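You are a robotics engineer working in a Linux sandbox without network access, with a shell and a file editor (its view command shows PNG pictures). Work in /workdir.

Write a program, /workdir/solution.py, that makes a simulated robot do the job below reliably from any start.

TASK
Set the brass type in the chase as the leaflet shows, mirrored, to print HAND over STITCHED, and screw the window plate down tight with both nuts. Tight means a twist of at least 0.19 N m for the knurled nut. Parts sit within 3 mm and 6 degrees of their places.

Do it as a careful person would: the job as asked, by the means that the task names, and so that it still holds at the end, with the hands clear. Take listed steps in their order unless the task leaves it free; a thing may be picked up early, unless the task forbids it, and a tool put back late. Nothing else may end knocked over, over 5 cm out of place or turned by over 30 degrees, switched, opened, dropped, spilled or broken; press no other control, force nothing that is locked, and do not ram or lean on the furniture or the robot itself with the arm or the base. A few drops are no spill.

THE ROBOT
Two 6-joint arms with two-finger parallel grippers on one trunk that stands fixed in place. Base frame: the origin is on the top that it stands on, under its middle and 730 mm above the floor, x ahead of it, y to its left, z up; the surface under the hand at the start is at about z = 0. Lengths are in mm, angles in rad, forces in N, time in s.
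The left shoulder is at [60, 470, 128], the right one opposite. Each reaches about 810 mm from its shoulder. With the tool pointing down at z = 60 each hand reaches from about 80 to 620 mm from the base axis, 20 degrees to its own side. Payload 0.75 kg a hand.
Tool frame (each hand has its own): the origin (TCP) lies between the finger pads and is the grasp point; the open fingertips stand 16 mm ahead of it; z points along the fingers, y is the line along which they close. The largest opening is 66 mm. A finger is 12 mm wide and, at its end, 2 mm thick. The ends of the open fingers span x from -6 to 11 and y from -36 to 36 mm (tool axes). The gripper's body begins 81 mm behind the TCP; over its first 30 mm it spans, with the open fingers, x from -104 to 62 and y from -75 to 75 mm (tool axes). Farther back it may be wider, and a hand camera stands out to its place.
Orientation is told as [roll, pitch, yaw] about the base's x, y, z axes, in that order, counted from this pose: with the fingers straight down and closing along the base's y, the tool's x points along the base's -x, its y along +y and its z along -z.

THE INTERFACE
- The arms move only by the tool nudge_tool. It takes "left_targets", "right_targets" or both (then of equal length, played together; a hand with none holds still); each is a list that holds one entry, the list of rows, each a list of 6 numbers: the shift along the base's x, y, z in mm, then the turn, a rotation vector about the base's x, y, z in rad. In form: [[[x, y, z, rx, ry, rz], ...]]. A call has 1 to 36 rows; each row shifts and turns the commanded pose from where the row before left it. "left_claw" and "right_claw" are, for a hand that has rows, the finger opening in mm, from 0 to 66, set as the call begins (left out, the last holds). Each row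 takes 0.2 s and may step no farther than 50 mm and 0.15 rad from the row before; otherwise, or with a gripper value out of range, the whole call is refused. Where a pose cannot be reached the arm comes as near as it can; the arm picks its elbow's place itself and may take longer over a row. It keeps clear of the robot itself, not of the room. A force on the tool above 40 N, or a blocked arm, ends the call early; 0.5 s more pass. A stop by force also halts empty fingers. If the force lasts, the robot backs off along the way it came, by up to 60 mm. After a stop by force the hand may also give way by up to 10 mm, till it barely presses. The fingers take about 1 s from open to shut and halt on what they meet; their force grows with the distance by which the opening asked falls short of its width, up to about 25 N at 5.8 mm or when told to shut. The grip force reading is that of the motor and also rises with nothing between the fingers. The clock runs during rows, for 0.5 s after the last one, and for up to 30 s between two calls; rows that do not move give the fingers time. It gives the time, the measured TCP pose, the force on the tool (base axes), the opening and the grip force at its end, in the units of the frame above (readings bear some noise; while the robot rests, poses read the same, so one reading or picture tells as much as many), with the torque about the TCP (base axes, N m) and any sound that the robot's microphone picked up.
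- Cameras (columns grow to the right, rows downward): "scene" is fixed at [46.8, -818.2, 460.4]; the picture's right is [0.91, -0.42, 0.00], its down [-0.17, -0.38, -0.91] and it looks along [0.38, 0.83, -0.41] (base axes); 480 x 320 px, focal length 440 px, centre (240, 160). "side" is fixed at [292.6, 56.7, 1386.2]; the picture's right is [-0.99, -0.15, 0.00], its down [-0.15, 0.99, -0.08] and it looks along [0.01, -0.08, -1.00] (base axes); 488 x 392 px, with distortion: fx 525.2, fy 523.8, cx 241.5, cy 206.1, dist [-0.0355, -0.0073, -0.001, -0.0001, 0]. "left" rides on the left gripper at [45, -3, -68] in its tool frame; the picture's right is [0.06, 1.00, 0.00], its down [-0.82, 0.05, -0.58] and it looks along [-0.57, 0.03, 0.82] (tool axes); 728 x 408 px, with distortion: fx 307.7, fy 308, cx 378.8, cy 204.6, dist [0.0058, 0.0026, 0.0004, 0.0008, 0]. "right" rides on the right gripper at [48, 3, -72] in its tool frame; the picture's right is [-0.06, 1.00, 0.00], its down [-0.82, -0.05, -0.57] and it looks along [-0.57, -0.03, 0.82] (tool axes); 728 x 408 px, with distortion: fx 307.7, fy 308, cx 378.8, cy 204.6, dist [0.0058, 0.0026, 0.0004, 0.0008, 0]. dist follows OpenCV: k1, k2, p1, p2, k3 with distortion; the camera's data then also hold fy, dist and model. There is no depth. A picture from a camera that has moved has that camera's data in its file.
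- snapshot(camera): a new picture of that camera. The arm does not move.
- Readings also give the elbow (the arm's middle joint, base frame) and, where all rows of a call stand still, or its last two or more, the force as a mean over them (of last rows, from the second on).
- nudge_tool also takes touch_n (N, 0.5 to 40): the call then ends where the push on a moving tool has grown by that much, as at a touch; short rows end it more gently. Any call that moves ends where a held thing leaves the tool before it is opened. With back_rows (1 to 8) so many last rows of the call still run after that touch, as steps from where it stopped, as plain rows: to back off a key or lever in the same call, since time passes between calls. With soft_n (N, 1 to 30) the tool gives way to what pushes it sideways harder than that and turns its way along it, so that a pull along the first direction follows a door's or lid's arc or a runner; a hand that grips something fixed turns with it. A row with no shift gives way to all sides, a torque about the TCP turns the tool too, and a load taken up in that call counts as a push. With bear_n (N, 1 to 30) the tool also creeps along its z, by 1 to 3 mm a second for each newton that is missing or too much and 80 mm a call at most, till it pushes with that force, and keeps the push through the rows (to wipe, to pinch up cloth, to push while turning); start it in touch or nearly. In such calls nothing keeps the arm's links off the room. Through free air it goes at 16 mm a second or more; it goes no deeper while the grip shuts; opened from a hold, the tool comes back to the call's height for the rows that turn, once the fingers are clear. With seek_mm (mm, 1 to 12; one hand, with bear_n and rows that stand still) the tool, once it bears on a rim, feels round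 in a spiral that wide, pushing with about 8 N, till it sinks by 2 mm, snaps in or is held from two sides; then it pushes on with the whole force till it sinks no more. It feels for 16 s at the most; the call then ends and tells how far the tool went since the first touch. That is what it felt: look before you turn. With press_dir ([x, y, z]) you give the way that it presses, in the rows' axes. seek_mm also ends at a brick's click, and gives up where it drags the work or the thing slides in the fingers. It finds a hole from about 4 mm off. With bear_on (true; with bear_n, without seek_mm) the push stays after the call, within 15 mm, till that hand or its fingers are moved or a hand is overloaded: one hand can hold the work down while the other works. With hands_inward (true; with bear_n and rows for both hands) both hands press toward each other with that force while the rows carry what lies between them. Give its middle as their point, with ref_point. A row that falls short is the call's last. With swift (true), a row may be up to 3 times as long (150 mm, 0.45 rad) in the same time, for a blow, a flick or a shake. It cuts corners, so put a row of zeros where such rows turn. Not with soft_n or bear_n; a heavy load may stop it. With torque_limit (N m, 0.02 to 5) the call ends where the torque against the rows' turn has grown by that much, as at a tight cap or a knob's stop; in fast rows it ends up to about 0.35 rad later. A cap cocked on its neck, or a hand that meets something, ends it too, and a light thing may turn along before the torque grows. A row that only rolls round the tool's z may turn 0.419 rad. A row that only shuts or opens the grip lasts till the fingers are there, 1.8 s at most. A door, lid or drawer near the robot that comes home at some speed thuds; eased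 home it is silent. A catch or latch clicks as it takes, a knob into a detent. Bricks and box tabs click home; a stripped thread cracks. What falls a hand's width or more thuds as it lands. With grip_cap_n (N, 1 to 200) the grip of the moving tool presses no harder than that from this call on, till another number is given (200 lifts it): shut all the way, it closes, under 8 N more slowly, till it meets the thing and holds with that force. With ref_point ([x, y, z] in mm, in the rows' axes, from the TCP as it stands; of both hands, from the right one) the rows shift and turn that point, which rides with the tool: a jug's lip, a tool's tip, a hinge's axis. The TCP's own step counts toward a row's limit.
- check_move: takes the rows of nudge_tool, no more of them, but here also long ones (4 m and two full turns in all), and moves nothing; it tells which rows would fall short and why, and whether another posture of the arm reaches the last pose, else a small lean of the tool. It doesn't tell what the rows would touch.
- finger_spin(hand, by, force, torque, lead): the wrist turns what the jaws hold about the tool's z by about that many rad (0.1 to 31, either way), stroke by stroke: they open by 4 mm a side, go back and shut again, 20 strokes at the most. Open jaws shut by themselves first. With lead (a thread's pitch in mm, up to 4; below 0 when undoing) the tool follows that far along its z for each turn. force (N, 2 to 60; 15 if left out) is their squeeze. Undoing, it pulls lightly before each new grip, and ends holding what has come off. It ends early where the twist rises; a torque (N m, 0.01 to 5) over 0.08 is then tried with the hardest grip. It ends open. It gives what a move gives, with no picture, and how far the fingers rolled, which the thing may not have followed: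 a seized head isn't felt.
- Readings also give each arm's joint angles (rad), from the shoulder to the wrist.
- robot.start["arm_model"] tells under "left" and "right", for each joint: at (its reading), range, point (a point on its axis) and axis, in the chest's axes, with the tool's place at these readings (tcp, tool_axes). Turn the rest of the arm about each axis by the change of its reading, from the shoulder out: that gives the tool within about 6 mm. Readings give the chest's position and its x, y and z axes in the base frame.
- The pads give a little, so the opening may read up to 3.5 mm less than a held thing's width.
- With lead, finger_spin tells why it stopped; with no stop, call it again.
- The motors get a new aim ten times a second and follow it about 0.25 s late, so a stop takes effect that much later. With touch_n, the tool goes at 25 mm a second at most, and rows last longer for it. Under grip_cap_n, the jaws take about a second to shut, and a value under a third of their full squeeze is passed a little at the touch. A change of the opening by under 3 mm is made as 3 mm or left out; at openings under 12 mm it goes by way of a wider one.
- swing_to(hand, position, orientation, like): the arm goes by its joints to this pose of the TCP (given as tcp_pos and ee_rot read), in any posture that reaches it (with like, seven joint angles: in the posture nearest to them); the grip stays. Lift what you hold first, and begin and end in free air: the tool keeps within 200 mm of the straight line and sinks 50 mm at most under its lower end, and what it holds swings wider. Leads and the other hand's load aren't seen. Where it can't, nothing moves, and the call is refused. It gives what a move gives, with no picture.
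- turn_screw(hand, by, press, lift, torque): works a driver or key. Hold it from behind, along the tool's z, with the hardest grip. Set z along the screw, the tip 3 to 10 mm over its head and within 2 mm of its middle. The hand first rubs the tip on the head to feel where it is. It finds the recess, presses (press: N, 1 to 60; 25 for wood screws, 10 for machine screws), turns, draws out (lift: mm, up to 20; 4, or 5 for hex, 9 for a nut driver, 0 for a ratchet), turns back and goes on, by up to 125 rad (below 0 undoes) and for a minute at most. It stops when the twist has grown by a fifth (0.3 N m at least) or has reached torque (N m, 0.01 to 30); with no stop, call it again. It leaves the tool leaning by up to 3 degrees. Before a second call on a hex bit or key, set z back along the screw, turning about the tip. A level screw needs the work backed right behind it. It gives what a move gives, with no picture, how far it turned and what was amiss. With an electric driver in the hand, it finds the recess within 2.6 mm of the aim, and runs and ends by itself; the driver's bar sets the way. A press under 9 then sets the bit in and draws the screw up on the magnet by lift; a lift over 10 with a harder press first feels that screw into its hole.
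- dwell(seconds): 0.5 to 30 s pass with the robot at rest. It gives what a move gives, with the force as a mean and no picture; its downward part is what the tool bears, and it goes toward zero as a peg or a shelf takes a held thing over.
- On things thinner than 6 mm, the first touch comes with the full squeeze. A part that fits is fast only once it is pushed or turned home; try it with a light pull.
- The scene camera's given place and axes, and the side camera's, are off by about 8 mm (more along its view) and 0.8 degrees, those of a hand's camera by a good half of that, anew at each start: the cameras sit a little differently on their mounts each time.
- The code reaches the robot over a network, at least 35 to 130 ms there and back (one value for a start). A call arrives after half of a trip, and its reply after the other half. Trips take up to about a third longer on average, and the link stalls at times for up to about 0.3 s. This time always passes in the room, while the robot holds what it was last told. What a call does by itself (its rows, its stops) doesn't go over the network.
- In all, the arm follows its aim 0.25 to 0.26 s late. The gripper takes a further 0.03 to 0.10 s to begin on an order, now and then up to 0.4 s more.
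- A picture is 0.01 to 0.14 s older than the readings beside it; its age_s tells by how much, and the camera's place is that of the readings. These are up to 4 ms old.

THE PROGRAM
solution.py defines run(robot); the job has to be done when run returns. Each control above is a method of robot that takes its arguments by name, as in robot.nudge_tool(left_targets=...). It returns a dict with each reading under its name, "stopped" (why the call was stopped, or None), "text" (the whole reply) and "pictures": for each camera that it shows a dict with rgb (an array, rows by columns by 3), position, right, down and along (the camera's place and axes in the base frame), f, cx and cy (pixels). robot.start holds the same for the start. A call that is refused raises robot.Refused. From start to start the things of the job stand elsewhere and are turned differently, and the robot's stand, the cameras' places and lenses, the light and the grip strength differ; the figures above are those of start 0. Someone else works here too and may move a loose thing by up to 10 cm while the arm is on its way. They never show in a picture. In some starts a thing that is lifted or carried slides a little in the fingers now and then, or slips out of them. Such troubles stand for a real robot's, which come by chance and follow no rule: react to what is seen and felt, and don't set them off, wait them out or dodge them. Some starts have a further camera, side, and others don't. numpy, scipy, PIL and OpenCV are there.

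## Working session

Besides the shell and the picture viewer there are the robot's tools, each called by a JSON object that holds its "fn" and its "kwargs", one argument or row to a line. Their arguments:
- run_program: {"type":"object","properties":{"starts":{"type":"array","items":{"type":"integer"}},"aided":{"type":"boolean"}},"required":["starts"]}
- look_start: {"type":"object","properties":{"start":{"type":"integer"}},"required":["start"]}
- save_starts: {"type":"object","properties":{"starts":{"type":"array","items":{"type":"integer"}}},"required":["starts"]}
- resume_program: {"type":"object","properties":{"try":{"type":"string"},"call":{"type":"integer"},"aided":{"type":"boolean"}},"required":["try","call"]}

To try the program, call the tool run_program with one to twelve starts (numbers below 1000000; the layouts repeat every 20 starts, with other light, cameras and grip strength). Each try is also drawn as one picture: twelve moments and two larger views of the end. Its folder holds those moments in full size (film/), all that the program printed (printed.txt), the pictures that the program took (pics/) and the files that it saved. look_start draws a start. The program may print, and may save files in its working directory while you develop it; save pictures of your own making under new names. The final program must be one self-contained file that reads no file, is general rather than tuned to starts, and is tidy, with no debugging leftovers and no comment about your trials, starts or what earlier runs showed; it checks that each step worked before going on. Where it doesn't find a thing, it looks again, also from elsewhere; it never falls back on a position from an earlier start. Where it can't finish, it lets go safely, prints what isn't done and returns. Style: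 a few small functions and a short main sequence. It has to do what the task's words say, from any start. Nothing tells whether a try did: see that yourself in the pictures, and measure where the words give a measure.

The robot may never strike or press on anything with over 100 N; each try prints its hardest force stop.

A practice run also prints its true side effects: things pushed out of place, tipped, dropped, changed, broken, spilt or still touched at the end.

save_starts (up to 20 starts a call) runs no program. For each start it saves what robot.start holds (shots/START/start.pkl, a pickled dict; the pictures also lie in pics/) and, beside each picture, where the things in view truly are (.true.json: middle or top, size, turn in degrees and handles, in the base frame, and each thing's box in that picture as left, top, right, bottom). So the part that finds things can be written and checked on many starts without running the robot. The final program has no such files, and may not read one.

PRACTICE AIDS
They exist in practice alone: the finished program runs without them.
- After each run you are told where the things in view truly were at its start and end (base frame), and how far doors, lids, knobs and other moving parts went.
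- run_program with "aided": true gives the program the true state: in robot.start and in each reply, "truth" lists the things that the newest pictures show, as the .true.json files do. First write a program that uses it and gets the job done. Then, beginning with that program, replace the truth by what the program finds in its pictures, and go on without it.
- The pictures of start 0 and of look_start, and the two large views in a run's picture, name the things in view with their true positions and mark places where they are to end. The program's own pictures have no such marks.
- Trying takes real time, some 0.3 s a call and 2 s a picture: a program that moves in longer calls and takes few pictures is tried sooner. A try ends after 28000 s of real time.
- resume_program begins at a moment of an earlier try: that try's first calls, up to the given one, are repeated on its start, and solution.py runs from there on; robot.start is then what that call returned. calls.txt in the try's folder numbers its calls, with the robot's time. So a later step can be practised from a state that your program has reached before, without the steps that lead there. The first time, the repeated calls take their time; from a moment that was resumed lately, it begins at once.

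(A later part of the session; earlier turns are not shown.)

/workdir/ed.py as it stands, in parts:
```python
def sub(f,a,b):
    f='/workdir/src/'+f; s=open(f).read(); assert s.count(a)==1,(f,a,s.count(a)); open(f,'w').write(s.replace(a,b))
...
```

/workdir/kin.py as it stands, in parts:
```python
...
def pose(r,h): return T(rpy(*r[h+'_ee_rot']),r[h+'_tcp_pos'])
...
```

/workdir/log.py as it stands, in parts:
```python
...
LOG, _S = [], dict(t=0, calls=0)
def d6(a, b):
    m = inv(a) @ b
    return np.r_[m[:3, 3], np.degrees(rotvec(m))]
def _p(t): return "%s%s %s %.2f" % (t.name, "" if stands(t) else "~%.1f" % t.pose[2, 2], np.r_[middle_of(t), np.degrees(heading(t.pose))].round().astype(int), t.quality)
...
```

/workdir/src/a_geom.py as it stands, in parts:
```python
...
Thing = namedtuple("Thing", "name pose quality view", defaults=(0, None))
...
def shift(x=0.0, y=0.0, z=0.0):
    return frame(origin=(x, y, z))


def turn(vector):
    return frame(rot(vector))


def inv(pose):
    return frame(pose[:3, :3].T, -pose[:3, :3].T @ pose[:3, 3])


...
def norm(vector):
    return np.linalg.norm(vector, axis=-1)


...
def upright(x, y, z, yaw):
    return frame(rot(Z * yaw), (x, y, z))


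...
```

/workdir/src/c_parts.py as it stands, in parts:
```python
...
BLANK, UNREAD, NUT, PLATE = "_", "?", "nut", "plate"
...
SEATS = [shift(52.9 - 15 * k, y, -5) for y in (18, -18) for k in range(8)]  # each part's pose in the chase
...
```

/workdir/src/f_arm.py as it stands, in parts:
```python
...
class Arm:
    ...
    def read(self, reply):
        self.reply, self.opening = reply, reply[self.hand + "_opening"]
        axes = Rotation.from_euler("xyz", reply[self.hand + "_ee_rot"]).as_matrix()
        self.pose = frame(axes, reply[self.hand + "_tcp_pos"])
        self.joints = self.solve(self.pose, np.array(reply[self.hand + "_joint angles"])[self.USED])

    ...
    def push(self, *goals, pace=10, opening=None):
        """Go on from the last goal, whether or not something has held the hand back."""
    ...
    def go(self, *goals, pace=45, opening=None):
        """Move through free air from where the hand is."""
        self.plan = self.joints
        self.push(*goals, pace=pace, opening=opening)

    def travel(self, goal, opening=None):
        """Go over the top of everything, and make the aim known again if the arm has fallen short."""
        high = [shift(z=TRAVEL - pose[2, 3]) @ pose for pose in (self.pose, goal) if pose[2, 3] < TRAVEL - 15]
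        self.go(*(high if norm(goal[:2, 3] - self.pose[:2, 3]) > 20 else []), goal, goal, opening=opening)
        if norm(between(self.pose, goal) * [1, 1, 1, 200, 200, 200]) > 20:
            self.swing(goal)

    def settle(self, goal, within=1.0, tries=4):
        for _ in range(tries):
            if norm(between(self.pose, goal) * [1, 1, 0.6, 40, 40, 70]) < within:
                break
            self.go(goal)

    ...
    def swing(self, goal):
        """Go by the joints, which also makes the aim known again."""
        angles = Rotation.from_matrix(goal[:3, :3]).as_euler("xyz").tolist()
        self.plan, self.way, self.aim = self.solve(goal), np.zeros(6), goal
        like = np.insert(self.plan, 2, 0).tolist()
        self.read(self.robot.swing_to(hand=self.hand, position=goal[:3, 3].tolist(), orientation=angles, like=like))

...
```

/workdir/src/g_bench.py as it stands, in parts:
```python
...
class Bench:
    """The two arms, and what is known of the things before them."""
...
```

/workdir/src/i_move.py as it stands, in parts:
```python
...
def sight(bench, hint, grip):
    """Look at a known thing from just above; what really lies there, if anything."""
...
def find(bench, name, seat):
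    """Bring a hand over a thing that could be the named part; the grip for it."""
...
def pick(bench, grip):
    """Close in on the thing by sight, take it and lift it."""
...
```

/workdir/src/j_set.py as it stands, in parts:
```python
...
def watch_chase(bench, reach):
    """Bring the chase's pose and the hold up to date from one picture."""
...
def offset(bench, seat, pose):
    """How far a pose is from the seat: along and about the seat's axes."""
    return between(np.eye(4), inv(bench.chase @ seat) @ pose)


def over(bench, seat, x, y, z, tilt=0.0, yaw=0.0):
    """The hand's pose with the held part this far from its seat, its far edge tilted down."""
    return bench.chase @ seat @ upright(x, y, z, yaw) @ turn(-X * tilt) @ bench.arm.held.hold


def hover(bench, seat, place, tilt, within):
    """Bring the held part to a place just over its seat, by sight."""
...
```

```bash
cd /workdir && cat src/j_set.py src/k_clamp.py src/w_main.py log.py dev.py v2.py
```

```text
# ---------------------------------------------------------------- setting the parts

def watch_chase(bench, reach):
    """Bring the chase's pose and the hold up to date from one picture."""
    arm, shape = bench.arm, CHASES[bench.count]
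    view = watch_held(arm, [(shape, bench.chase)] * (reach < 12)) if arm.held else arm.look()
    held = [(SHAPES[arm.held.thing.name], arm.held.thing.pose)] if arm.held else []
    for wider in (reach, max(reach, 12), 33)[:1 + 2 * (reach < 33)]:
        pose, share, count = locate(view, shape, bench.chase, wider, held)
        if share > 0.5 and count > 60:
            bench.chase = pose
            return view
    raise ChaseLost("the chase is not where it was")


def offset(bench, seat, pose):
    """How far a pose is from the seat: along and about the seat's axes."""
    return between(np.eye(4), inv(bench.chase @ seat) @ pose)


def over(bench, seat, x, y, z, tilt=0.0, yaw=0.0):
    """The hand's pose with the held part this far from its seat, its far edge tilted down."""
    return bench.chase @ seat @ upright(x, y, z, yaw) @ turn(-X * tilt) @ bench.arm.held.hold


def hover(bench, seat, place, tilt, within):
    """Bring the held part to a place just over its seat, by sight."""
    arm = bench.arm
    for reach in (8, 2, 2, 2, 2):
        arm.go(over(bench, seat, *place, tilt), pace=12)
        arm.settle(over(bench, seat, *place, tilt), min(within), 2)
        watch_chase(bench, reach)
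        if (abs(offset(bench, seat, arm.held.thing.pose)[:3] - place) < within).all():
            break


def set_block(bench, seat):
    """Lower the block with one edge of its foot first, sweep it into the corner of the slot, then stand it straight."""
    arm, name = bench.arm, PARTS[bench.count]
    for firm in (0, 1.5, 3):
        hover(bench, seat, (-5.5, -3, 10.5), 0.12, (2.5, 2, 4.5))
        if not fit_to_set(name, arm.held.hold, 2.5):
            break
        arm.go(over(bench, seat, -5, -3, 3, 0.12), pace=4)
        arm.push(over(bench, seat, 2 + firm, -3, 2.5, 0.12), pace=3)
        arm.push(over(bench, seat, 1 + firm, -3, 0, 0.12), over(bench, seat, 1 + firm, 3 + firm, -1, 0.12), pace=3)
        arm.push(over(bench, seat, 1 + firm, 0.5, -1.5), pace=3)
        watch_chase(bench, 2)
        if (abs(offset(bench, seat, arm.held.thing.pose)) < (2.5, 1.5, 2.6, .06, .1, .08)).all():
            let_go(arm, 23)
            return True
        arm.go(shift(z=12) @ arm.pose, pace=6)
    return False


def set_plate(bench, seat):
    return False


def screw_on(bench, seat):
    return False


# ---------------------------------------------------------------- the job

def title(name):
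    return {BLANK: "blank", "*": "lozenge", UNREAD: "block", NUT: NUT, PLATE: PLATE}.get(name, name + " block")


def seated(bench, thing):
    """Whether the thing is the next block or the plate, and sits in its place."""
    name, seat = PARTS[bench.count], SEATS[bench.count]
    return thing.name == name != NUT and any(
        (abs(offset(bench, seat, twin.pose)) < (2.5, 2, 3, .09, .09, .09)).all() for twin in twins(thing))


def in_place(bench):
    """Whether the part just let go of shows in its seat. If not, it is noted as a loose thing there."""
    view = watch_chase(bench, 8)
    thing, others = Thing(PARTS[bench.count], bench.chase @ SEATS[bench.count]), [(CHASES[bench.count], bench.chase)]
    pose, share, _ = fit(view, SHAPES[thing.name], thing.pose, [2, 2, 2, .02, .02, .04], others)
    if share > 0.55 and seated(bench, thing._replace(pose=pose)):
        return True
    bench.things.append(thing._replace(quality=2))
    return False


def ready(bench):
    """Whether the hand holds the next part so that it can put it in."""
    name, seat, held = PARTS[bench.count], SEATS[bench.count], bench.arm.held
    return (held.direct and held.thing.name == name and fit_to_set(name, held.hold, 2.5)
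            and effort(bench.arm, over(bench, seat, 0, 0, 0)) < np.inf)


def attempt(bench):
    """Fetch the next part and put it in, or else put it on the mat for a better grip."""
    name, seat = PARTS[bench.count], SEATS[bench.count]
    if not bench.arm.held:
        grip = find(bench, name, seat)
        if seated(bench, grip.thing):
            bench.forget(*[thing for thing in bench.things if apart(thing, grip.thing) < 5])
            return True
        pick(bench, grip)
    if ready(bench):
        bench.arm.travel(over(bench, seat, *((-7, -3, 46, 0.12) if name in TYPE else (0, 0, 45))))
        watch_chase(bench, 33)
        if {PLATE: set_plate, NUT: screw_on}.get(name, set_block)(bench, seat):
            return in_place(bench)
    if bench.arm.held:
        put_aside(bench, seat)
    return False


def mount(bench):
    """Mount the next part, beginning again after trouble."""
    trouble, bench.failed = None, []
    for _ in range(14):
        try:
            if trouble:
                regain(bench)
            if isinstance(trouble, ChaseLost):
                bench.find_chase()
            trouble = None
            if attempt(bench):
                bench.count += 1
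                return
        except (Trouble, bench.arm.robot.Refused) as error:
            trouble = error
    raise Unfinished(f"the {title(PARTS[bench.count])} could not be put in")


def run(robot):
    bench = Bench(robot)
    for arm in bench.arms:
        arm.calibrate()
    bench.survey()
    while bench.count < len(TYPE):
        mount(bench)


import pickle as _pk, time as _time, sys as _sys, traceback as _tb
np.set_printoptions(precision=1, suppress=True, linewidth=190)
LOG, _S = [], dict(t=0, calls=0)
def d6(a, b):
    m = inv(a) @ b
    return np.r_[m[:3, 3], np.degrees(rotvec(m))]
def _p(t): return "%s%s %s %.2f" % (t.name, "" if stands(t) else "~%.1f" % t.pose[2, 2], np.r_[middle_of(t), np.degrees(heading(t.pose))].round().astype(int), t.quality)
def _logged_look(self):
    pic = self.robot.snapshot(camera=self.hand)["pictures"][self.hand]
    v = self.view(pic).hide_fingers(self.opening)
    f = _sys._getframe(1)
    while f.f_code.co_name in ("watch_held", "watch_chase", "w", "hover"): f = f.f_back
    LOG.append(dict(pic={**pic, "rgb": cv2.imencode(".png", pic["rgb"])[1]}, hand=v.hand, mount=self.mount, op=self.opening, h=self.hand, tag=f.f_code.co_name, t=self.reply["time"],
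                    chase=_S["bench"].chase, count=_S["bench"].count, held=self.held and (self.held.thing.name, self.held.hold)))
    v.n = len(LOG) - 1
    return v
Arm.look = _logged_look
_read = Arm.read
def _logged_read(self, reply):
    _S["t"] = reply["time"]; _S["calls"] += 1; _read(self, reply)
Arm.read = _logged_read
_binit = Bench.__init__
def _init(self, robot):
    _S["bench"] = self; _binit(self, robot)
Bench.__init__ = _init
def _wrap(name, before=None, after=None, space=None):
    space = space or globals()
    f = space[name] if isinstance(space, dict) else getattr(space, name)
    def w(*a, **k):
        if before: print(before(*a, **k))
        r = f(*a, **k)
        if after: print(after(r, *a, **k))
        return r
    if isinstance(space, dict): space[name] = w
    else: setattr(space, name, w)
def _state(b):
    return dict(chase=b.chase, count=b.count, things=[t._replace(view=None)[:3] for t in b.things], free=b.free, green=b.green, mounts=[a.mount for a in b.arms], t=_S["t"], n=len(LOG))
STATES = []
def _mount(b):
    name = PARTS[b.count]; _S["seat"] = SEATS[b.count]; STATES.append(_state(b))
    return "== %s %d  t=%.0f view %d real %.0f cpu %.0f" % (name, b.count, _S["t"], len(LOG), _time.time() - _T0, _time.process_time())
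_wrap("mount", _mount)
_wrap("survey", None, lambda r, b: "survey chase %s free %d\n  " % (None if b.chase is None else d6(np.eye(4), b.chase), b.free.sum()) + "\n  ".join(map(_p, b.things)), Bench)
_wrap("search_for", lambda b, n, near: "  SEARCH %s near %s view %d" % (n, near, len(LOG)), None, Bench)
_wrap("sight", None, lambda r, b, h, g: "  sight v%d %s -> %s" % (len(LOG) - 1, _p(h), r and _p(r)))
_wrap("pick", lambda b, g: "  pick %s cost %.2f direct %d lean %s op %.0f hold %s" % (g.arm.hand, g.cost, g.direct, g.lean, g.opening, d6(np.eye(4), g.hold)),
      lambda r, b, g: "   held v%d op %.1f off %s" % (len(LOG) - 1, g.arm.opening, d6(g.hold, g.arm.held.hold)))
_wrap("put_aside", None, lambda r, b, s: "  ASIDE v%d %s" % (len(LOG) - 1, _p(b.things[-1])))
_fit = fit
def fit(*a, **k):
    r = _fit(*a, **k); _S["fitpose"] = r[0]; _S["q"] = _S.get("q", [])[-3:] + [r[1:]]; return r
_wrap("watch_chase", None, lambda r, b, reach: "    v%d %s q %.2f %.2f/%d C %s F %s" % (len(LOG) - 1, b.arm.held and d6(b.chase @ _S["seat"], b.arm.held.thing.pose), b.arm.held.thing.quality if b.arm.held else 0, *_S["q"][-1], d6(np.eye(4), b.chase)[[0, 1, 2, 5]], np.array(b.arm.reply[b.arm.hand + "_wrist_force"]).round().astype(int)))
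_wrap("in_place", None, lambda r, b: "   IN PLACE %s %s q %.2f/%d" % (r, d6(b.chase @ _S["seat"], _S["fitpose"]), *_S["q"][-1]))
_wrap("regain", lambda b: "   TROUBLE %s" % _sys._getframe(2).f_locals.get("trouble"))
_wrap("find_chase", lambda b: "  FIND CHASE", None, Bench)
_T0 = _time.time()
_run = run
def run(robot):
    try: globals().get("main", _run)(robot)
    except Exception: _tb.print_exc(file=_sys.stdout)
    finally:
        print("END t=%.0f calls %d views %d real %.0f cpu %.0f" % (_S["t"], _S["calls"], len(LOG), _time.time() - _T0, _time.process_time()))
        _pk.dump(LOG, open("log.pkl", "wb")); _pk.dump(STATES + [_state(_S["bench"])], open("states.pkl", "wb"))
import glob,pickle,time
for _f in sorted(glob.glob('/workdir/src/[a-w]_*.py')): exec(compile(open(_f).read(),_f,'exec'))
np.set_printoptions(precision=2,suppress=True,linewidth=190)
def show(im): return np.clip(255*(np.maximum(im[...,::-1],0)/230.)**0.7,0,255).astype(np.uint8)
def draw(v,bodies,box=None,sc=4,others=()):
    if box is None:
        c=v.project(bodies[0][1][:3,3]).astype(int); box=(c[0]-45,c[1]-45,c[0]+45,c[1]+45)
    x0,y0,x1,y1=box; im=cv2.copyMakeBorder(show(v.rgb),300,300,300,300,0)[max(0,y0+300):y1+300,max(0,x0+300):x1+300]
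    if im.shape[:2]!=(y1-y0,x1-x0): im=np.zeros((y1-y0,x1-x0,3),np.uint8)
    im=cv2.resize(im,None,fx=sc,fy=sc,interpolation=cv2.INTER_CUBIC)
    for i,(sh,p) in enumerate(bodies):
        l,n,ch=expected_edges(v,sh,p,[b for j,b in enumerate(bodies) if j!=i]+list(others))
        for u,c in zip((v.project(apply(p,l))-[x0,y0]+.5)*sc-.5,ch): cv2.circle(im,tuple((u*16).astype(int)),16 if sc>1.5 else 8,[(255,255,0),(255,0,0),(0,255,255),(0,255,0),(0,0,255)][c],-1,cv2.LINE_AA,4)
    return im
def sheet(ims,cols,out='view/a.png'):
    ims=list(ims);H=max(i.shape[0] for i in ims);W=max(i.shape[1] for i in ims)
    ims=[cv2.copyMakeBorder(i,0,H-i.shape[0],0,W-i.shape[1],0) for i in ims]
    while len(ims)%cols: ims.append(ims[0]*0)
    cv2.imwrite(out,np.vstack([np.hstack(ims[i:i+cols]) for i in range(0,len(ims),cols)]))
def label(im,t): cv2.putText(im,str(t),(3,14),0,0.5,(255,255,255),3); cv2.putText(im,str(t),(3,14),0,0.5,(0,0,0),1); return im
def read_hand(r,h): return frame(Rotation.from_euler('xyz',r[h+'_ee_rot']).as_matrix(),r[h+'_tcp_pos'])
def old_views(s):
    L=pickle.load(open(f'runs/006_start{s}/log.pkl','rb')); st=L[0]['o']; out=[]; M={}
    given={h:inv(read_hand(st,h))@camera_pose(st['pictures'][h]) for h in HANDS}
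    for l in L:
        if l['kind']=='snap' and l['tag']=='op66':
            h=l['h']; p=l['o']['pictures'][h]; M[h],q=find_mount(View(p,camera_pose(p)@inv(given[h]),given[h]),l['rd'][h+'_opening'])
    for l in L:
        if l['kind']=='snap':
            h=l['h']; p=l['o']['pictures'][h]; v=View(p,camera_pose(p)@inv(given[h]),M[h]).hide_fingers(l['rd'][h+'_opening']); v.tag=l['tag']; v.h=h; out.append(v)
    return st,out,M
def tname(n): return '_' if 'blank' in n else '*' if 'loz' in n else n[7].upper()
def d6(a,b):
    m=inv(a)@b; return np.r_[m[:3,3],np.degrees(rotvec(m))]
class Views:
    def __init__(s,run): s.L=pickle.load(open(glob.glob(f'/workdir/runs/{run}*/log.pkl')[0],'rb'))
    def __len__(s): return len(s.L)
    def __getitem__(s,i):
        l=s.L[i]; v=View({**l['pic'],'rgb':cv2.imdecode(l['pic']['rgb'],1)},l['hand'],l['mount']).hide_fingers(l['op']); v.tag=l['tag']; v.h=l['h']; v.op=l['op']; v.l=l; return v
from dev import *
import sys
V=Views(sys.argv[1]); idx=eval(sys.argv[2]); cols=int(sys.argv[3]); y1=int(sys.argv[4]) if len(sys.argv)>4 else 408; sc=float(sys.argv[5]) if len(sys.argv)>5 else 1
x0,x1=(int(sys.argv[6]),int(sys.argv[7])) if len(sys.argv)>6 else (0,728)
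sheet([label(cv2.resize(show(V[i].rgb)[:y1,x0:x1],None,fx=sc,fy=sc,interpolation=cv2.INTER_AREA if sc<1 else cv2.INTER_CUBIC),f'{i} {V.L[i]["tag"]}') for i in idx],cols)
```

```bash
cd /workdir && head -c 9000 runs/011_start0/printed.txt; ls runs/011_start0 runs/011_start3
```

```text
survey chase [334.2 -63.8  30.5  -1.9   0.7 -89.5] free 86
  _~-0.2 [322 271  10  76] 0.67
  A [280 285  23  78] 0.92
  C [416 287  25 152] 0.87
  H [448 227  24  36] 0.93
  H [451 139  24 179] 0.93
  D [447 -32  19  97] 0.91
  N [ 445 -103   20   82] 0.94
  _ [ 408 -113   20   55] 0.93
  I [ 394  159   20 -126] 0.90
  D [336 156  27  25] 0.91
  E [333 275  27  72] 0.93
  nut [217 107  16   1] 1.00
  nut [265 174  17  -1] 1.03
  nut~0.6 [296  47  16  -3] 0.86
  * [ 264 -305   33  -62] 0.92
  S [ 286 -244   27   61] 0.83
  T [ 382 -409   20   32] 0.75
  * [ 424 -366   27  -55] 0.85
  _ [ 452 -249   24 -133] 0.91
  T [ 386 -352   27  -80] 0.90
  _~-0.2 [476 -29   9 107] 0.78
  nut~0.2 [ 207 -113   60   22] 0.87
  _ [ 441 -111    6   58] 0.87
  plate [227 -48  30  88] 0.84
== _ 0  t=38 view 20 real 82 cpu 19
  sight v20 _ [ 408 -113   20   55] 0.93 -> _ [ 421 -117   25   57] 0.88
  pick right cost 0.12 direct 1 lean None op 28 hold [ 0.7  0.  24.9  0.  -0.   0. ]
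   held v23 op 13.0 off [-0.8  0.1 -1.  -0.3 -0.2 -0.4]
    v24 [-6.4 -3.4 46.9 -6.   1.  -0.5] q 0.80 0.77/191 C [334.8 -62.2  34.4 -89.5] F [5 4 0]
    v25 [-6.6 -3.9  9.3 -6.3  0.1  0.1] q 0.79 0.74/150 C [335.6 -62.5  34.  -89.6] F [0 1 1]
    v26 [ 0.1 -0.2 -0.8  0.2  0.7  0.2] q 0.68 0.82/147 C [336.1 -62.7  32.6 -89.6] F [5 4 0]
    v27 None q 0.00 0.73/191 C [334.7 -62.9  33.7 -89.6] F [ 1  0 -4]
   IN PLACE True [ 0.2 -0.2 -0.7  0.  -0.3 -1.1] q 0.85/78
== * 1  t=82 view 28 real 144 cpu 20
  sight v28 * [ 264 -305   33  -62] 0.92 -> * [ 267 -301   24  117] 0.92
  pick right cost 0.16 direct 1 lean None op 28 hold [ 0.7  0.  27.3  0.  -0.   0. ]
   held v31 op 13.0 off [ 1.1 -0.  -1.5  0.2  0.1  0. ]
    v32 [-10.6  -4.4  43.7  -7.3  -0.7   0.4] q 0.73 0.77/197 C [335.  -62.6  34.2 -89.7] F [-3 -4 -1]
    v33 [-5.3 -4.5 12.  -6.7  1.4 -0.2] q 0.83 0.80/172 C [335.6 -61.1  33.6 -89.2] F [0 1 1]
    v34 [-2.2 -0.1 -0.8 -0.1  0.6  0.3] q 0.72 0.81/166 C [335.9 -61.4  33.2 -89.5] F [6 6 0]
    v35 None q 0.00 0.77/275 C [334.9 -62.5  33.4 -89.6] F [ 0  0 -2]
   IN PLACE False [-2.5 -0.  -0.7 -0.3 -0.6 -0.3] q 0.74/100
  sight v36 * [ 353 -100   38  -90] 2.00 -> None
  sight v37 * [ 424 -366   27  -55] 0.85 -> * [ 424 -364   24  -57] 0.96
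  pick right cost 0.15 direct 1 lean None op 28 hold [ 0.7  0.  27.3  0.  -0.  -0. ]
   held v40 op 13.0 off [ 0.3  0.1 -1.4  0.1 -0.   0.1]
    v41 [-10.   -3.1  42.5  -5.5   0.1  -0. ] q 0.62 0.73/186 C [335.4 -61.7  34.2 -89.3] F [-5 -5 -1]
    v42 [-10.1  -1.7  21.6  -6.1  -5.8   1.2] q 0.89 0.80/194 C [335.7 -61.2  34.1 -89.3] F [ 4  9 23]
    v43 [-9.8 -1.6 22.  -6.1  0.8  0.1] q 0.90 0.74/182 C [335.5 -60.9  33.9 -89.2] F [ 4  9 22]
   TROUBLE stopped in row 2 (right hand): the force on the tool passed its limit at 40 N (the readings are from after the stop); the commanded pose is now the measured one
    v44 [  1.1  -4.5  46.8  -7.3 -25.9   1.7] q 0.56 0.81/210 C [335.1 -61.7  33.8 -89.2] F [ 3  2 -3]
    v45 [-7.2 -0.6 23.  -6.1  0.1 -0.3] q 0.56 0.69/224 C [335.5 -60.1  34.2 -89.1] F [-5 -3 12]
    v46 [-12.4  -0.   21.   -7.    2.4  -1.1] q 0.56 0.68/214 C [335.3 -59.7  34.  -89.1] F [ 6  8 30]
   TROUBLE stopped in row 2 (right hand): the force on the tool passed its limit at 43 N (the readings are from after the stop); the commanded pose is now the measured one
  ASIDE v47 * [ 360 -220   25   30] 1.00
  sight v48 * [ 360 -220   25   30] 1.00 -> * [ 358 -220   26   29] 0.95
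  pick right cost 0.12 direct 1 lean None op 28 hold [ 0.7  0.  27.3  0.   0.   0. ]
   held v51 op 13.0 off [ 0.1 -0.2 -1.9 -0.3  0.2 -0.2]
    v52 [-8.1 -6.  42.8 -5.4 -0.4 -0.3] q 0.69 0.80/206 C [334.9 -62.3  33.9 -89.4] F [-4 -6 -1]
    v53 [ -7.2  -3.4  21.1  -6.  -11.4   0.7] q 0.72 0.81/188 C [335.5 -61.4  33.9 -89.3] F [ 2 10 23]
    v54 [ -3.5  -2.   22.6  -6.  -12.9   0.6] q 0.70 0.79/196 C [335.3 -61.1  33.6 -89.2] F [-1  4 15]
    v55 [-7.4 -0.3 22.6 -5.9  0.6 -0.5] q 0.68 0.70/215 C [335.6 -61.   34.  -89.1] F [ 3  0 22]
    v56 [-9.6 -0.2 22.5 -6.8  1.6 -1. ] q 0.63 0.70/226 C [335.2 -60.9  34.  -89.1] F [ 5 -1 36]
   TROUBLE stopped in row 1 (right hand): the force on the tool passed its limit at 42 N (the readings are from after the stop); the commanded pose is now the measured one
  ASIDE v57 * [ 360 -220   25   30] 1.00
  sight v58 * [ 360 -220   25   30] 1.00 -> * [ 354 -221   26 -150] 0.96
  pick right cost 0.12 direct 1 lean None op 28 hold [ 0.7  0.  27.3  0.   0.   0. ]
   held v61 op 13.0 off [ 0.2 -0.2 -2.2 -0.5 -0.   0.1]
    v62 [-8.  -7.3 42.8 -5.2 -0.6 -0.3] q 0.76 0.81/207 C [333.7 -67.3  33.8 -89.9] F [-5 -4 -1]
    v63 [  0.1   2.2  19.4  -5.2 -11.7   0.6] q 0.78 0.80/188 C [334.5 -66.5  33.8 -89.7] F [-5 -2 11]
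    v64 [-6.2  0.2 20.5 -6.   0.5 -0.1] q 0.69 0.74/191 C [334.3 -66.1  34.  -89.6] F [-1 -6 10]
    v65 [-5.3  0.5 20.8 -6.2 -3.3  0. ] q 0.65 0.75/193 C [334.  -65.5  34.  -89.5] F [ 8  0 35]
    v66 [  1.3  -0.8  25.7  -5.5 -23.9   0.8] q 0.53 0.77/201 C [334.2 -65.4  33.8 -89.5] F [ 2 -3 21]
    v67 [-18.4  -2.1  14.9  -6.9  27.2  -2.5] q 0.59 0.72/224 C [334.9 -64.1  35.  -89.3] F [-4  2  4]
    v68 [ -2.   -1.9   8.1   0.8 -10.8   1.7] q 0.74 0.68/162 C [333.6 -65.5  32.1 -90.4] F [ 6  9 -1]
    v69 [-13.1  -2.   10.3  -6.   -1.    0.3] q 0.55 0.60/167 C [333.3 -72.4  33.  -90.5] F [-6 -2  2]
    v70 [-12.3  -5.2  13.   -6.9   0.3   0.1] q 0.66 0.66/182 C [333.1 -74.   33.2 -90.5] F [-5  7  6]
    v71 [-7.7 -6.  12.  -7.   1.   0.2] q 0.62 0.60/166 C [334.  -72.9  33.4 -90.6] F [-3  0  4]
    v72 [-11.9  -1.   14.4  -6.5  11.8  -1.2] q 0.70 0.56/169 C [334.3 -73.5  34.2 -90.8] F [ 4  8 -1]
    v73 [-9.5 -5.4  9.6 -6.1  0.8  0.6] q 0.48 0.64/159 C [334.3 -73.8  32.4 -90.9] F [ 2 12  6]
  ASIDE v74 * [ 400 -200   25   30] 1.00
  sight v75 * [ 400 -200   25   30] 1.00 -> * [ 393 -194   26   31] 0.96
  pick right cost 0.21 direct 1 lean None op 28 hold [ -6.3   0.   27.3  -0.    0.  180. ]
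   held v78 op 13.0 off [ 0.2  0.  -1.9  0.2 -0.3  0.1]
    v79 [-8.4 -8.6 43.5 -5.3 -1.3 -0.4] q 0.67 0.69/231 C [334.4 -82.3  33.4 -90.9] F [-4 -5 -1]
    v80 [-5.4 -1.7 23.8 -4.4 -5.2 -0.2] q 0.53 0.66/218 C [334.7 -79.7  33.  -91. ] F [-5 -1 10]
    v81 [-9.4 -1.  22.8 -5.3 -6.6  0.5] q 0.60 0.71/216 C [334.7 -79.5  33.2 -91. ] F [-1 -5 11]
    v82 [-9.4 -1.3 23.7 -5.6  0.8 -0. ] q 0.74 0.70/214 C [334.7 -79.3  32.9 -90.9] F [ 3  4 17]
    v83 [-9.6 -1.3 22.5 -6.2 -4.4  0.4] q 0.68 0.68/206 C [334.5 -79.3  32.8 -91. ] F [ 8  8 19]
    v84 [-9.3 -1.7 23.3 -6.1  1.1 -0. ] q 0.75 0.66/200 C [334.7 -78.8  33.  -91. ] F [-3 -2 12]
  ASIDE v85 * [ 420 -140   25 -151] 1.00
  sight v86 * [ 420 -140   25 -151] 1.00 -> * [ 418 -145   27   30] 0.94
  pick right cost 0.12 direct 1 lean None op 28 hold [ 0.7  0.  27.3  0.   0.   0. ]
   held v93 op 13.0 off [ 1.  -0.1  1.6 -0.3 -0.6 -0.6]
    v94 [-5.3 -7.9 50.  -5.1 -2.6  0.2] q 0.58 0.74/201 C [332.7 -83.9  33.9 -91.3] F [ 2  2 -2]
    v95 [-1.  -1.1 22.1 -5.7 -9.3 -0.4] q 0.65 0.77/179 C [333.7 -82.5  33.7 -90.9] F [-2  4 16]
    v96 [-6.9 -1.4 22.5 -6.1  1.4 -0.2] q 0.81 0.74/184 C [333.6 -82.   33.7 -90.8] F [-4 -7 12]
    v97 [-3.1 -3.  20.7 -5.8 -9.1  1. ] q 0.79 0.72/178 C [333.6 -81.9  33.7 -90.7] F [ 4  1 14]
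    v98 [-7.8 -2.  21.6 -6.2  0.6  0.1] q 0.67 0.72/200 C [333.7 -81.5  33.5 -90.8] F [-5 -5 11]
    v99 [ -8.2  -2.1  23.2  -6.1 -10.5   1. ] q 0.60 0.71/202 C [333.6 -81.5  33.8 -90.8] F [ 2  6 27]
  ASIDE v100 * [ 400 -120   25  -30] 1.00
  sight v101 * [ 400 -120   25  -30] 1.00 -> * [ 397 -115   26  -30] 0.95
  pick right cost 0.16 direct 1 lean None op 28 hold [ 0.7  0.  27.3  0.   0.  -0. ]
   held v104 op 13.0 off [ 0.3 -0.2 -1.7  0.4  0.3 -0.4]
    v105 [-5.6 -7.8 46.1 -5.8 -0.7  0.2] q 0.63 0.78/206 C [333.  -83.6  33.5 -91.2] F [ 4  5 -2]
    v106 [-6.9 -5.7 22.7 -6.4 -9.6  0.4] q 0.77 0.79/183 C [333.9 -82.1  33.5 -90.9] F [ 1 10 15]
    v107 [-9.8 -1.6 22.7 -6.1  1.2  0. ] q 0.64 0.75/191 C [333.8 -81.7  33.5 -90.9] F [ 6  3 18]
   TROUBLE stopped in row 1 (right hand): the force on the tool passed its limit at 40 N (the readings are from after the stop); the commanded pose is now the measured one
  ASIDE v109 * [ 420 -180   25    0] 1.00
  sight v110 * [ 351 -123   38   88] 0.82 -> None
  sight v111 * [ 419 -170   27    0] 0.98 -> * [ 418 -173   26 -180] 0.97
  pick right cost 0.13 direct 1 lean None op 28 hold [ 0.7  0.  27.3  0.  -0.   0. ]
   held v115 op 13.0 off [ 0.5 -0.  -1.2 -0.4  0.4  0.1]
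    v116 [-9.4 -3.6 44.3 -6.1 -1.   0.3] q 0.64 0.77/199 C [333.1 -83.8  34.4 -91.4] F [-4 -5 -2]
    v117 [-7.4 -3.9 23.7 -5.1 -7.3  0.2] q 0.67 0.79/182 C [333.6 -82.5  33.2 -90.9] F [-2  7 26]
    v118 [-4.6 -2.7 20.6 -6.6 -8.4  0.7] q 0.66 0.74/181 C [333.7 -81.7  33.5 -90.8] F [ 4  4 18]
    v119 [ -0.2  -1.   23.1  -6.3 -18.9   1.1] q 0.50 0.74/198 C [333.7 -81.4  33.6 -90.7] F [ 2  0 16]
    v120 [-12.1  -2.   19.5  -6.3  11.6  -1.1] q 0.57 0.65/206 C [333.7 -79.5  33.6 -90.5] F [ 4  2 15]
    v121 [-2.4 -2.9 12.4 -6.9 -9.9  1.3] q 0.55 0.69/206 C [333.9 -runs/011_start0:
calls.txt
film
film.png
log.pkl
pics
printed.txt
solution.py
states.pkl

runs/011_start3:
calls.txt
film
film.png
log.pkl
pics
printed.txt
solution.py
states.pkl
```

```bash
cd /workdir && tail -5 runs/011_start3/calls.txt; tail -22 runs/011_start3/printed.txt; head -30 runs/011_start3/printed.txt; cat e3.py | head -60; cat ed.py build.sh; python3 -c "
import pickle; s=pickle.load(open('shots/3/start.pkl','rb')); print(s.keys())"
```

```text
516 628.5 s snapshot
517 629.4 s nudge_tool
518 630.7 s nudge_tool
519 632.6 s nudge_tool
520 632.7 s snapshot
== E 14  t=571 view 161 real 935 cpu 43
  sight v161 E [361 247  31  -4] 0.86 -> E [360 246  28  -4] 0.92
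  pick left cost 0.01 direct 1 lean None op 28 hold [ 0.7  0.  27.3  0.  -0.  -0. ]
   held v165 op 12.8 off [-1.5 -0.2 -1.2 -0.3  0.3 -0.1]
    v166 [-6.7 -3.6 44.7 -6.9  0.9 -0.2] q 0.78 0.75/408 C [292.3  -6.8  37.6 -91.9] F [-4  5 -1]
    v167 [-5.4 -6.  11.7 -6.8  0.2 -0.6] q 0.88 0.79/414 C [295.3  -5.4  36.9 -91.5] F [ 1 -1  1]
    v168 [-4.5 -2.2  8.9 -7.1  0.3  0.2] q 0.92 0.72/366 C [295.9  -5.1  37.3 -91.4] F [-3  5 -1]
    v169 [ 0.5  0.5  0.3 -0.5 -0.4  0. ] q 0.71 0.77/367 C [296.3  -4.1  35.4 -91.3] F [ 3 -3 -2]
    v170 None q 0.00 0.78/713 C [291.2  -5.9  36.3 -92. ] F [ 0 -1 -3]
   IN PLACE True [ 0.4  0.1  0.4 -0.1 -0.9 -0.5] q 0.83/124
== D 15  t=600 view 171 real 991 cpu 44
  sight v171 D [ 372  194   32 -135] 0.89 -> D [ 379  206   26 -133] 0.86
  pick left cost 0.07 direct 1 lean None op 28 hold [ 0.7  0.  27.3  0.   0.  -0. ]
   held v174 op 12.9 off [ 2.9 -0.2  0.6  0.5  0.   0.1]
    v175 [-6.7 -5.5 55.7 -6.2 -0.5  0.5] q 0.72 0.81/450 C [291.2  -7.5  38.  -91.8] F [-3  5 -2]
    v176 [-2.  -7.3 10.8 -6.7  0.5 -0.7] q 0.85 0.87/467 C [295.   -5.8  37.  -91.4] F [-3  4 -1]
    v177 [-6.9 -5.7  6.6 -7.2  0.7 -0. ] q 0.84 0.87/471 C [295.3  -5.4  37.6 -91.3] F [1 0 2]
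    v178 [-6.1 -3.5  7.9 -6.7  0.4  0.1] q 0.84 0.84/451 C [294.7  -5.5  37.6 -91.5] F [1 0 1]
    v179 [ 0.6  0.3  2.6 -0.6 -0.6 -0.2] q 0.89 0.71/351 C [295.8  -4.4  35.8 -91.3] F [ 3 -2  1]
    v180 None q 0.00 0.79/795 C [290.6  -6.2  37.1 -91.9] F [ 0  0 -3]
   IN PLACE True [-0.2 -0.2 -0.8  0.2 -0.9  0.2] q 0.82/125
END t=633 calls 338 views 181 real 1052 cpu 46
survey chase [278.4 -10.2  36.4  -5.7   1.1 -92.6] free 72
  C [220 264  24 -14] 0.89
  A [283 279  27 114] 0.88
  H [ 374  302   26 -173] 0.90
  E [353 235  27  -6] 0.86
  D [ 372  194   32 -135] 0.89
  I [418 114  25 155] 0.86
  H [411  72  28 -46] 0.87
  D [406  -8  30 -58] 0.90
  _ [354 -26  32 116] 0.90
  _ [ 401 -143   31   62] 0.87
  nut [149 207  15  61] 1.00
  H [ 408 -219   29   90] 0.80
  * [ 446 -324    9 -167] 0.81
  * [ 384 -303   25 -130] 0.90
  T [ 287 -270   24  157] 0.86
  T [ 434 -306   25   13] 0.88
  N [ 419 -199   29   87] 0.91
  _ [ 426 -115   20   60] 0.93
  * [ 320 -316   21  124] 0.94
  S [ 237 -174   26 -158] 0.91
  _ [440   1  14 116] 0.71
  H [421 -14  28 -68] 0.77
  plate [201   3  36  86] 0.87
== _ 0  t=40 view 20 real 84 cpu 19
  sight v20 _ [ 426 -115   20   60] 0.93 -> _ [ 424 -119   24   60] 0.88
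  pick right cost 0.14 direct 1 lean None op 28 hold [ 0.7 -0.  24.9  0.  -0.  -0. ]
   held v23 op 12.8 off [ 0.   0.1  1.9  0.1 -1.2  0.6]
    v24 [  5.  -22.2  52.5 -10.3  -4.3   1. ] q 0.82 0.88/171 C [303.2   2.6  31.2 -94. ] F [-3 -6 -3]
    v25 [-4.9 -3.4 10.4 -6.7 -1.1  0.2] q 0.78 0.77/161 C [303.3   1.8  31.8 -94.2] F [0 1 1]


def main(robot):
    import time
    bench = Bench(robot)
    arm = bench.arms[0]
    arm.park()
    def check(goal):
        via = shift(z=150 - goal[2, 3]) @ goal
        rows = [between(arm.aim, via).tolist(), between(via, goal).tolist()]
        return robot.check_move(left_targets=[rows])
    t = time.time()
    r = check(upright(205, 425, 11, 1.37)); print({k: v for k, v in r.items()})
    r = check(upright(300, 300, 11, 1.37)); print({k: v for k, v in r.items()})
    print(time.time() - t)
    out = []
    for place in [(205, 425, 11), (230, 420, 11), (180, 390, 40), (150, 360, 40), (82, 334, 15), (128, 322, 15), (130, 300, 15), (60, 60, 15), (90, 20, 15), (120, 0, 15)]:
        for yaw in np.arange(8) * PI / 4:
            for lean in (0, 0.5, -0.5):
                goal = upright(*place, yaw) @ turn(Y * lean)
                r = check(goal)
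                out.append((goal, r["text"]))
                print(place, round(np.degrees(yaw)), lean, "%.2f" % arm.strain(goal), r["text"][:260].replace("\n", " | "))
    print(time.time() - t)
    _pk.dump(out, open("checks.pkl", "wb"))
def sub(f,a,b):
    f='/workdir/src/'+f; s=open(f).read(); assert s.count(a)==1,(f,a,s.count(a)); open(f,'w').write(s.replace(a,b))
def cut(f,a,b,new):
    """replace from marker a up to (not incl.) marker b (None = end)"""
    f='/workdir/src/'+f; s=open(f).read(); i=s.index(a); j=len(s) if b is None else s.index(b,i+1); open(f,'w').write(s[:i]+new+s[j:])
#!/bin/bash
# build.sh [extra files]: concatenates the sources
cd /workdir; cat src/[a-w]_*.py "$@" > solution.py; python3 -m py_compile solution.py && wc -l solution.py
dict_keys(['stopped', 'text', 'time', 'left_tcp_pos', 'left_ee_rot', 'left_wrist_force', 'left_moment', 'left_opening', 'left_finger_force', 'left_joint angles', 'left_elbow', 'right_tcp_pos', 'right_ee_rot', 'right_wrist_force', 'right_moment', 'right_opening', 'right_finger_force', 'right_joint angles', 'right_elbow', 'chest position', 'chest axes', 'pictures', 'arm_model'])
```

View /workdir/runs/011_start3/film.png

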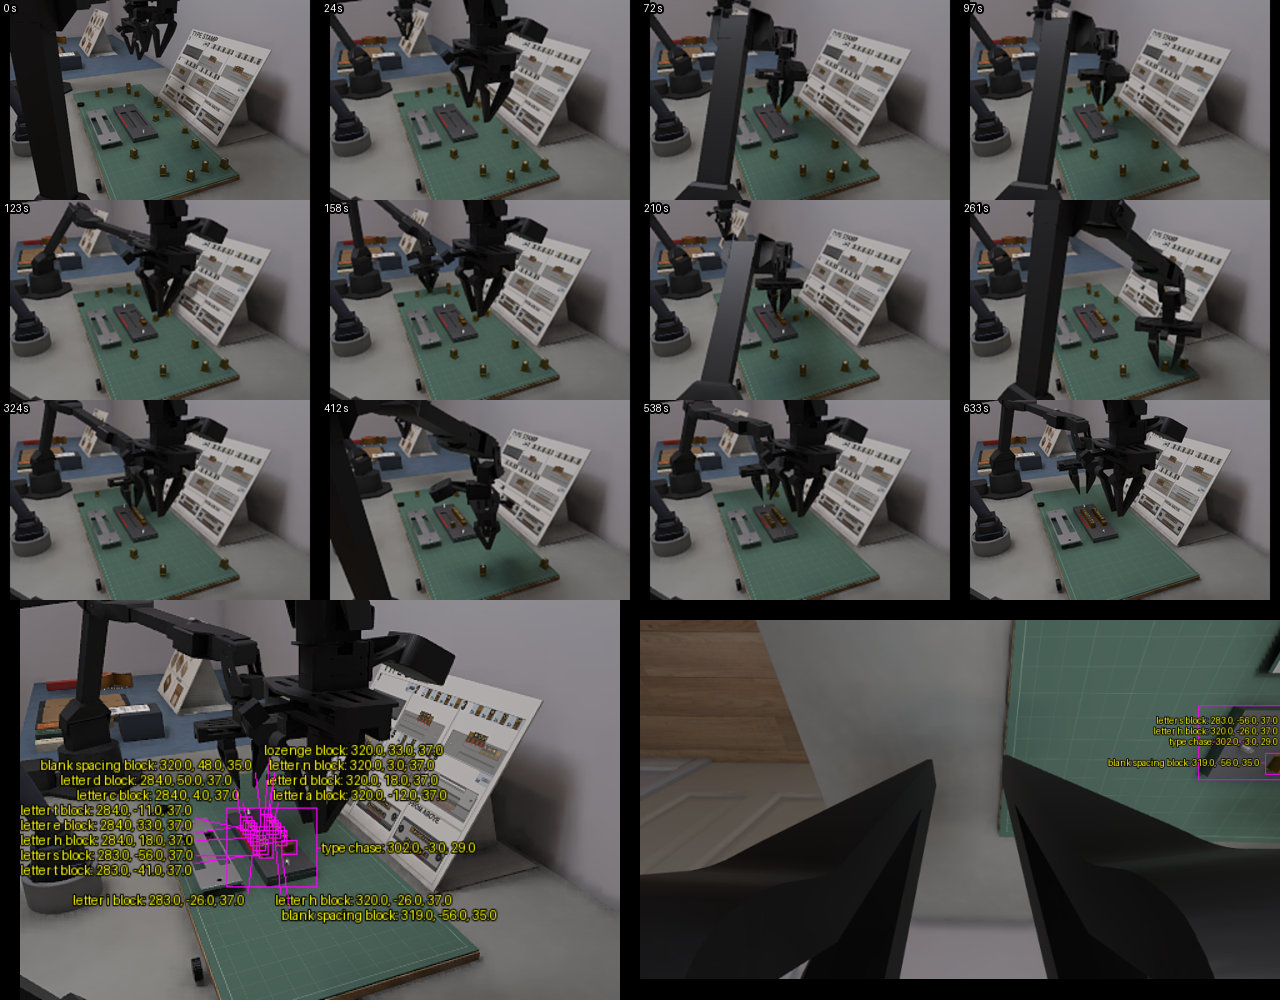

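```bash
cd /workdir && cat > mkres.py <<'EOF'
# mkres.py run start idx -> res.py : restore(robot) gives the bench as at states[idx] of that run
import sys,pickle,base64,zlib,glob
run,start,idx=sys.argv[1],int(sys.argv[2]),int(sys.argv[3])
s=pickle.load(open(f'shots/{start}/start.pkl','rb'))
s['pictures']={h:{k:v for k,v in s['pictures'][h].items() if k!='rgb'} for h in ('left','right')}
st=pickle.load(open(glob.glob(f'runs/{run}*/states.pkl')[0],'rb'))[idx]
blob=base64.b64encode(zlib.compress(pickle.dumps((s,st)))).decode()
open('res.py','w').write(f'''

def restore(robot):
    import base64, zlib
    s, st = _pk.loads(zlib.decompress(base64.b64decode("{blob}")))
    class Proxy:
        start = s
    bench = Bench(Proxy)
    for arm, m in zip(bench.arms, st["mounts"]):
        arm.robot, arm.mount = robot, m
        arm.read(robot.start)
    bench.chase, bench.count, bench.free, bench.green = st["chase"], st["count"], st["free"], st["green"]
    bench.things = [Thing(*t) for t in st["things"]]
    bench.surveys = 1
    for arm in bench.arms:
        if norm(arm.pose[:3, 3] - (230, 380 * arm.side, 250)) > 30: bench.arm = arm
        arm.swing(shift(z=10) @ arm.pose)
    bench.arm = bench.arm or bench.arms[0]
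    print("restored", bench.count, bench.arm.hand, [_p(t) for t in bench.things])
    return bench
''')
print(st['count'],st['t'],[t[0] for t in st['things']])
EOF
python3 mkres.py 011_start3 3 -1
python3 - <<'EOF'
from ed import *
sub('j_set.py','''def over(bench, seat, x, y, z, tilt=0.0, yaw=0.0):
    """The hand's pose with the held part this far from its seat, its far edge tilted down."""
    return bench.chase @ seat @ upright(x, y, z, yaw) @ turn(-X * tilt) @ bench.arm.held.hold''','''def over(bench, seat, x, y, z, tilt=0.0, dip=0.0, yaw=0.0):
    """The hand's pose with the held part this far from its seat, its far edge tilted down and its left end dipped."""
    return bench.chase @ seat @ upright(x, y, z, yaw) @ turn([-tilt, -dip, 0]) @ bench.arm.held.hold''')
sub('j_set.py','''def hover(bench, seat, place, tilt, within):
    """Bring the held part to a place just over its seat, by sight."""
    arm = bench.arm
    for reach in (8, 2, 2, 2, 2):
        arm.go(over(bench, seat, *place, tilt), pace=12)
        arm.settle(over(bench, seat, *place, tilt), min(within), 2)
        watch_chase(bench, reach)
        if (abs(offset(bench, seat, arm.held.thing.pose)[:3] - place) < within).all():
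            break''','''def hover(bench, seat, place, within):
    """Bring the held part to a place just over its seat, by sight."""
    arm = bench.arm
    for reach in (8, 2, 2, 2, 2):
        arm.go(over(bench, seat, *place), pace=12)
        arm.settle(over(bench, seat, *place), min(within), 2)
        watch_chase(bench, reach)
        if (abs(offset(bench, seat, arm.held.thing.pose)[:3] - place[:3]) < within).all():
            break''')
sub('j_set.py','hover(bench, seat, (-5.5, -3, 10.5), 0.12, (2.5, 2, 4.5))','hover(bench, seat, (-5.5, -3, 10.5, 0.12), (2.5, 2, 4.5))')
EOF
cat > x1.py <<'EOF'


def main(robot):
    bench = restore(robot)
    seat = _S["seat"] = SEATS[bench.count]
    pick(bench, find(bench, PLATE, seat))
    arm = bench.arm
    arm.travel(over(bench, seat, 0, 0, 45))
    watch_chase(bench, 33)
    def P(*places, pace=2):
        arm.push(*[over(bench, seat, *p) for p in places], pace=pace)
        print("  push", places[-1], "read", d6(bench.chase @ seat, arm.pose @ inv(arm.held.hold)))
        watch_chase(bench, 2)
    hover(bench, seat, (-2.5, 2.5, 26, 0.17, 0.015), (1.2, 1.2, 3))
    arm.go(over(bench, seat, -2.5, 2.5, 20, 0.17, 0.015), pace=3)
    P((-2.5, 2.5, 15, .17, .015))
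    P((-2.5, -4, 14, .17, .015))
    P((4, -3, 13, .17, .015))
    P((0.5, 3, 12, .17, 0))
    P((0.5, 3, 11, .06, 0))
    P((0.5, -3, 10, .06, 0))
    P((0.5, -3, 9, 0, 0))
    P((0.5, 3, 8, 0, 0))
    P((0.5, 0, 7, 0, 0))
    P((0.5, 0, 0, 0, 0))
    robot.snapshot(camera="scene")
EOF
./build.sh log.py res.py x1.py
```

```text
16 632.6 ['_', 'nut', 'plate']
1487 solution.py
```

{"fn": "resume_program", "kwargs": {
  "try": "011_start3",
  "call": 519,
  "aided": true
}}

```text
start 3: the program ran to its end; ended at 680 s after 55 calls; force stops 0; side effects: stamp chase is still touched; stamp plate is still touched; picture: runs/012_start3/film.png
truly, at the start (base frame, mm): type chase middle [302.0, -2.0, 29.0], turned -90.0 degrees; letter a block middle [299.0, 296.0, 27.0], turned 116.0 degrees; letter c block middle [242.0, 278.0, 27.0], turned -12.0 degrees; letter d block middle [426.0, 1.0, 27.0], turned -55.0 degrees; letter d block middle [387.0, 212.0, 27.0], turned -133.0 degrees; letter e block middle [366.0, 253.0, 27.0], turned -3.0 degrees; letter h block middle [386.0, 319.0, 27.0], turned -171.0 degrees; letter h block middle [428.0, 80.0, 27.0], turned -45.0 degrees; letter i block middle [433.0, 123.0, 27.0], turned -24.0 degrees; letter n block middle [412.0, -208.0, 27.0], turned -90.0 degrees; letter s block middle [244.0, -184.0, 27.0], turned -154.0 degrees; letter t block middle [284.0, -278.0, 27.0], turned 159.0 degrees; letter t block middle [432.0, -313.0, 27.0], turned 18.0 degrees; blank spacing block middle [376.0, -15.0, 25.0], turned 118.0 degrees; blank spacing block middle [425.0, -124.0, 25.0], turned 63.0 degrees; lozenge block middle [383.0, -305.0, 27.0], turned -128.0 degrees
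truly, at the end (base frame, mm): type chase middle [302.0, -4.0, 29.0], turned -90.0 degrees; letter a block middle [320.0, -12.0, 37.0], turned -90.0 degrees; letter c block middle [284.0, 3.0, 37.0], turned -90.0 degrees; letter d block middle [320.0, 18.0, 37.0], turned -90.0 degrees; letter d block middle [284.0, 49.0, 37.0], turned -90.0 degrees; letter e block middle [284.0, 33.0, 37.0], turned -90.0 degrees; letter h block middle [284.0, 18.0, 37.0], turned 90.0 degrees; letter h block middle [319.0, -27.0, 37.0], turned -90.0 degrees; letter i block middle [284.0, -27.0, 37.0], turned -90.0 degrees; letter n block middle [320.0, 3.0, 37.0], turned -90.0 degrees; letter s block middle [283.0, -56.0, 37.0], turned 90.0 degrees; letter t block middle [283.0, -41.0, 37.0], turned -90.0 degrees; letter t block middle [284.0, -12.0, 37.0], turned -90.0 degrees; blank spacing block middle [320.0, 48.0, 35.0], turned 90.0 degrees; blank spacing block middle [319.0, -57.0, 35.0], turned -90.0 degrees; lozenge block middle [320.0, 33.0, 37.0], turned 90.0 degrees
restored 16 left ['_ [ 401 -143   31   62] 0.87', 'nut [149 207  15  61] 1.00', 'plate [201   3  36  86] 0.87']
  sight v0 plate [201   3  36  86] 0.87 -> plate [191   0  36  88] 0.84
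  pick left cost 0.01 direct 1 lean None op 66 hold [ 3.5  0.  13.5  0.  -0.   0. ]
   held v4 op 57.3 off [-1.3 -0.   0.4 -0.7 -0.1  0.2]
    v5 [ 0.3 -5.6 32.7  0.4  1.8 -0.2] q 0.36 0.70/403 C [295.2  -4.7  33.9 -92.1] F [ 1 -1  1]
    v6 [ -2.    0.9  19.5 -10.   -0.9   0.4] q 0.50 0.68/333 C [297.1  -5.   37.7 -92. ] F [-4  8  0]
    v7 [ -3.6   2.2  20.1 -10.3  -0.8   0.4] q 0.50 0.67/360 C [296.9  -5.1  37.9 -92.1] F [ 2 -3  7]
    v8 [-1.5  2.3 26.8 -9.9 -0.8  0.1] q 0.53 0.78/400 C [296.5  -5.4  37.9 -92.2] F [ 4 -7 -1]
  push (-2.5, 2.5, 15, 0.17, 0.015) read [-2.   1.9 14.4 -9.7 -0.5 -0.3]
    v9 [-0.6  0.4 15.7 -9.2 -4.   0.1] q 0.44 0.62/286 C [297.3  -4.9  37.  -92. ] F [ 1  0 10]
  push (-2.5, -4, 14, 0.17, 0.015) read [-1.7 -0.  11.4 -9.6 -1.2 -0. ]
    v10 [-0.8 -0.  11.6 -9.5  0.7  0. ] q 0.47 0.60/313 C [297.   -4.7  36.  -92.1] F [-2  5 -1]
  push (4, -3, 13, 0.17, 0.015) read [ 0.6  0.8 10.2 -9.7  0.2 -0.1]
    v11 [ 0.9  0.3 10.1 -9.9  0.4 -0.1] q 0.57 0.61/322 C [297.2  -5.2  36.2 -92.1] F [-1  7  8]
  push (0.5, 3, 12, 0.17, 0) read [  0.1   0.9  10.2 -10.3   0.7  -0.3]
    v12 [  0.9   0.4  10.2 -10.3   0.6  -0.2] q 0.56 0.63/324 C [297.2  -5.2  35.9 -92.1] F [-11  14   1]
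  push (0.5, 3, 11, 0.06, 0) read [-0.5  1.   7.4 -4.1  0.6 -0. ]
    v13 [ 0.8  0.4  8.2 -4.1  0.1 -0.1] q 0.66 0.66/389 C [297.3  -4.6  34.9 -92. ] F [ 4 -6 -2]
  push (0.5, -3, 10, 0.06, 0) read [-0.7 -0.3  8.3 -3.1  0.1 -0. ]
    v14 [ 0.6 -0.6  7.9 -2.9 -0.2  0. ] q 0.61 0.67/424 C [297.   -3.9  35.2 -92. ] F [ 6 -9 -1]
  push (0.5, -3, 9, 0, 0) read [-0.5 -0.2  6.8 -0.1  0.2  0. ]
    v15 [ 0.2 -0.7  7.  -0.1 -0.1 -0. ] q 0.75 0.74/441 C [296.8  -3.9  34.6 -91.9] F [ 6 -7 -1]
  push (0.5, 3, 8, 0, 0) read [-0.4  1.6  4.5 -0.6  0.8 -0.1]
    v16 [ 0.9  0.7  4.4 -0.7  0.3 -0. ] q 0.68 0.67/442 C [296.9  -3.5  34.3 -92. ] F [-8 12  1]
  push (0.5, 0, 7, 0, 0) read [ 0.   1.5  4.2 -0.1  0.2 -0.1]
    v17 [ 0.7  0.7  4.1 -0.4  0.2 -0.1] q 0.74 0.67/442 C [297.3  -3.5  34.2 -91.9] F [ 4 -6  8]
  push (0.5, 0, 0, 0, 0) read [-0.1  1.1  3.6  0.2  0.2 -0.1]
    v18 [ 0.6  0.7  3.8  0.4 -0.1 -0. ] q 0.63 0.68/449 C [297.   -3.5  34.  -91.9] F [-1  2 17]
END t=679 calls 35 views 19 real 1003 cpu 7
```

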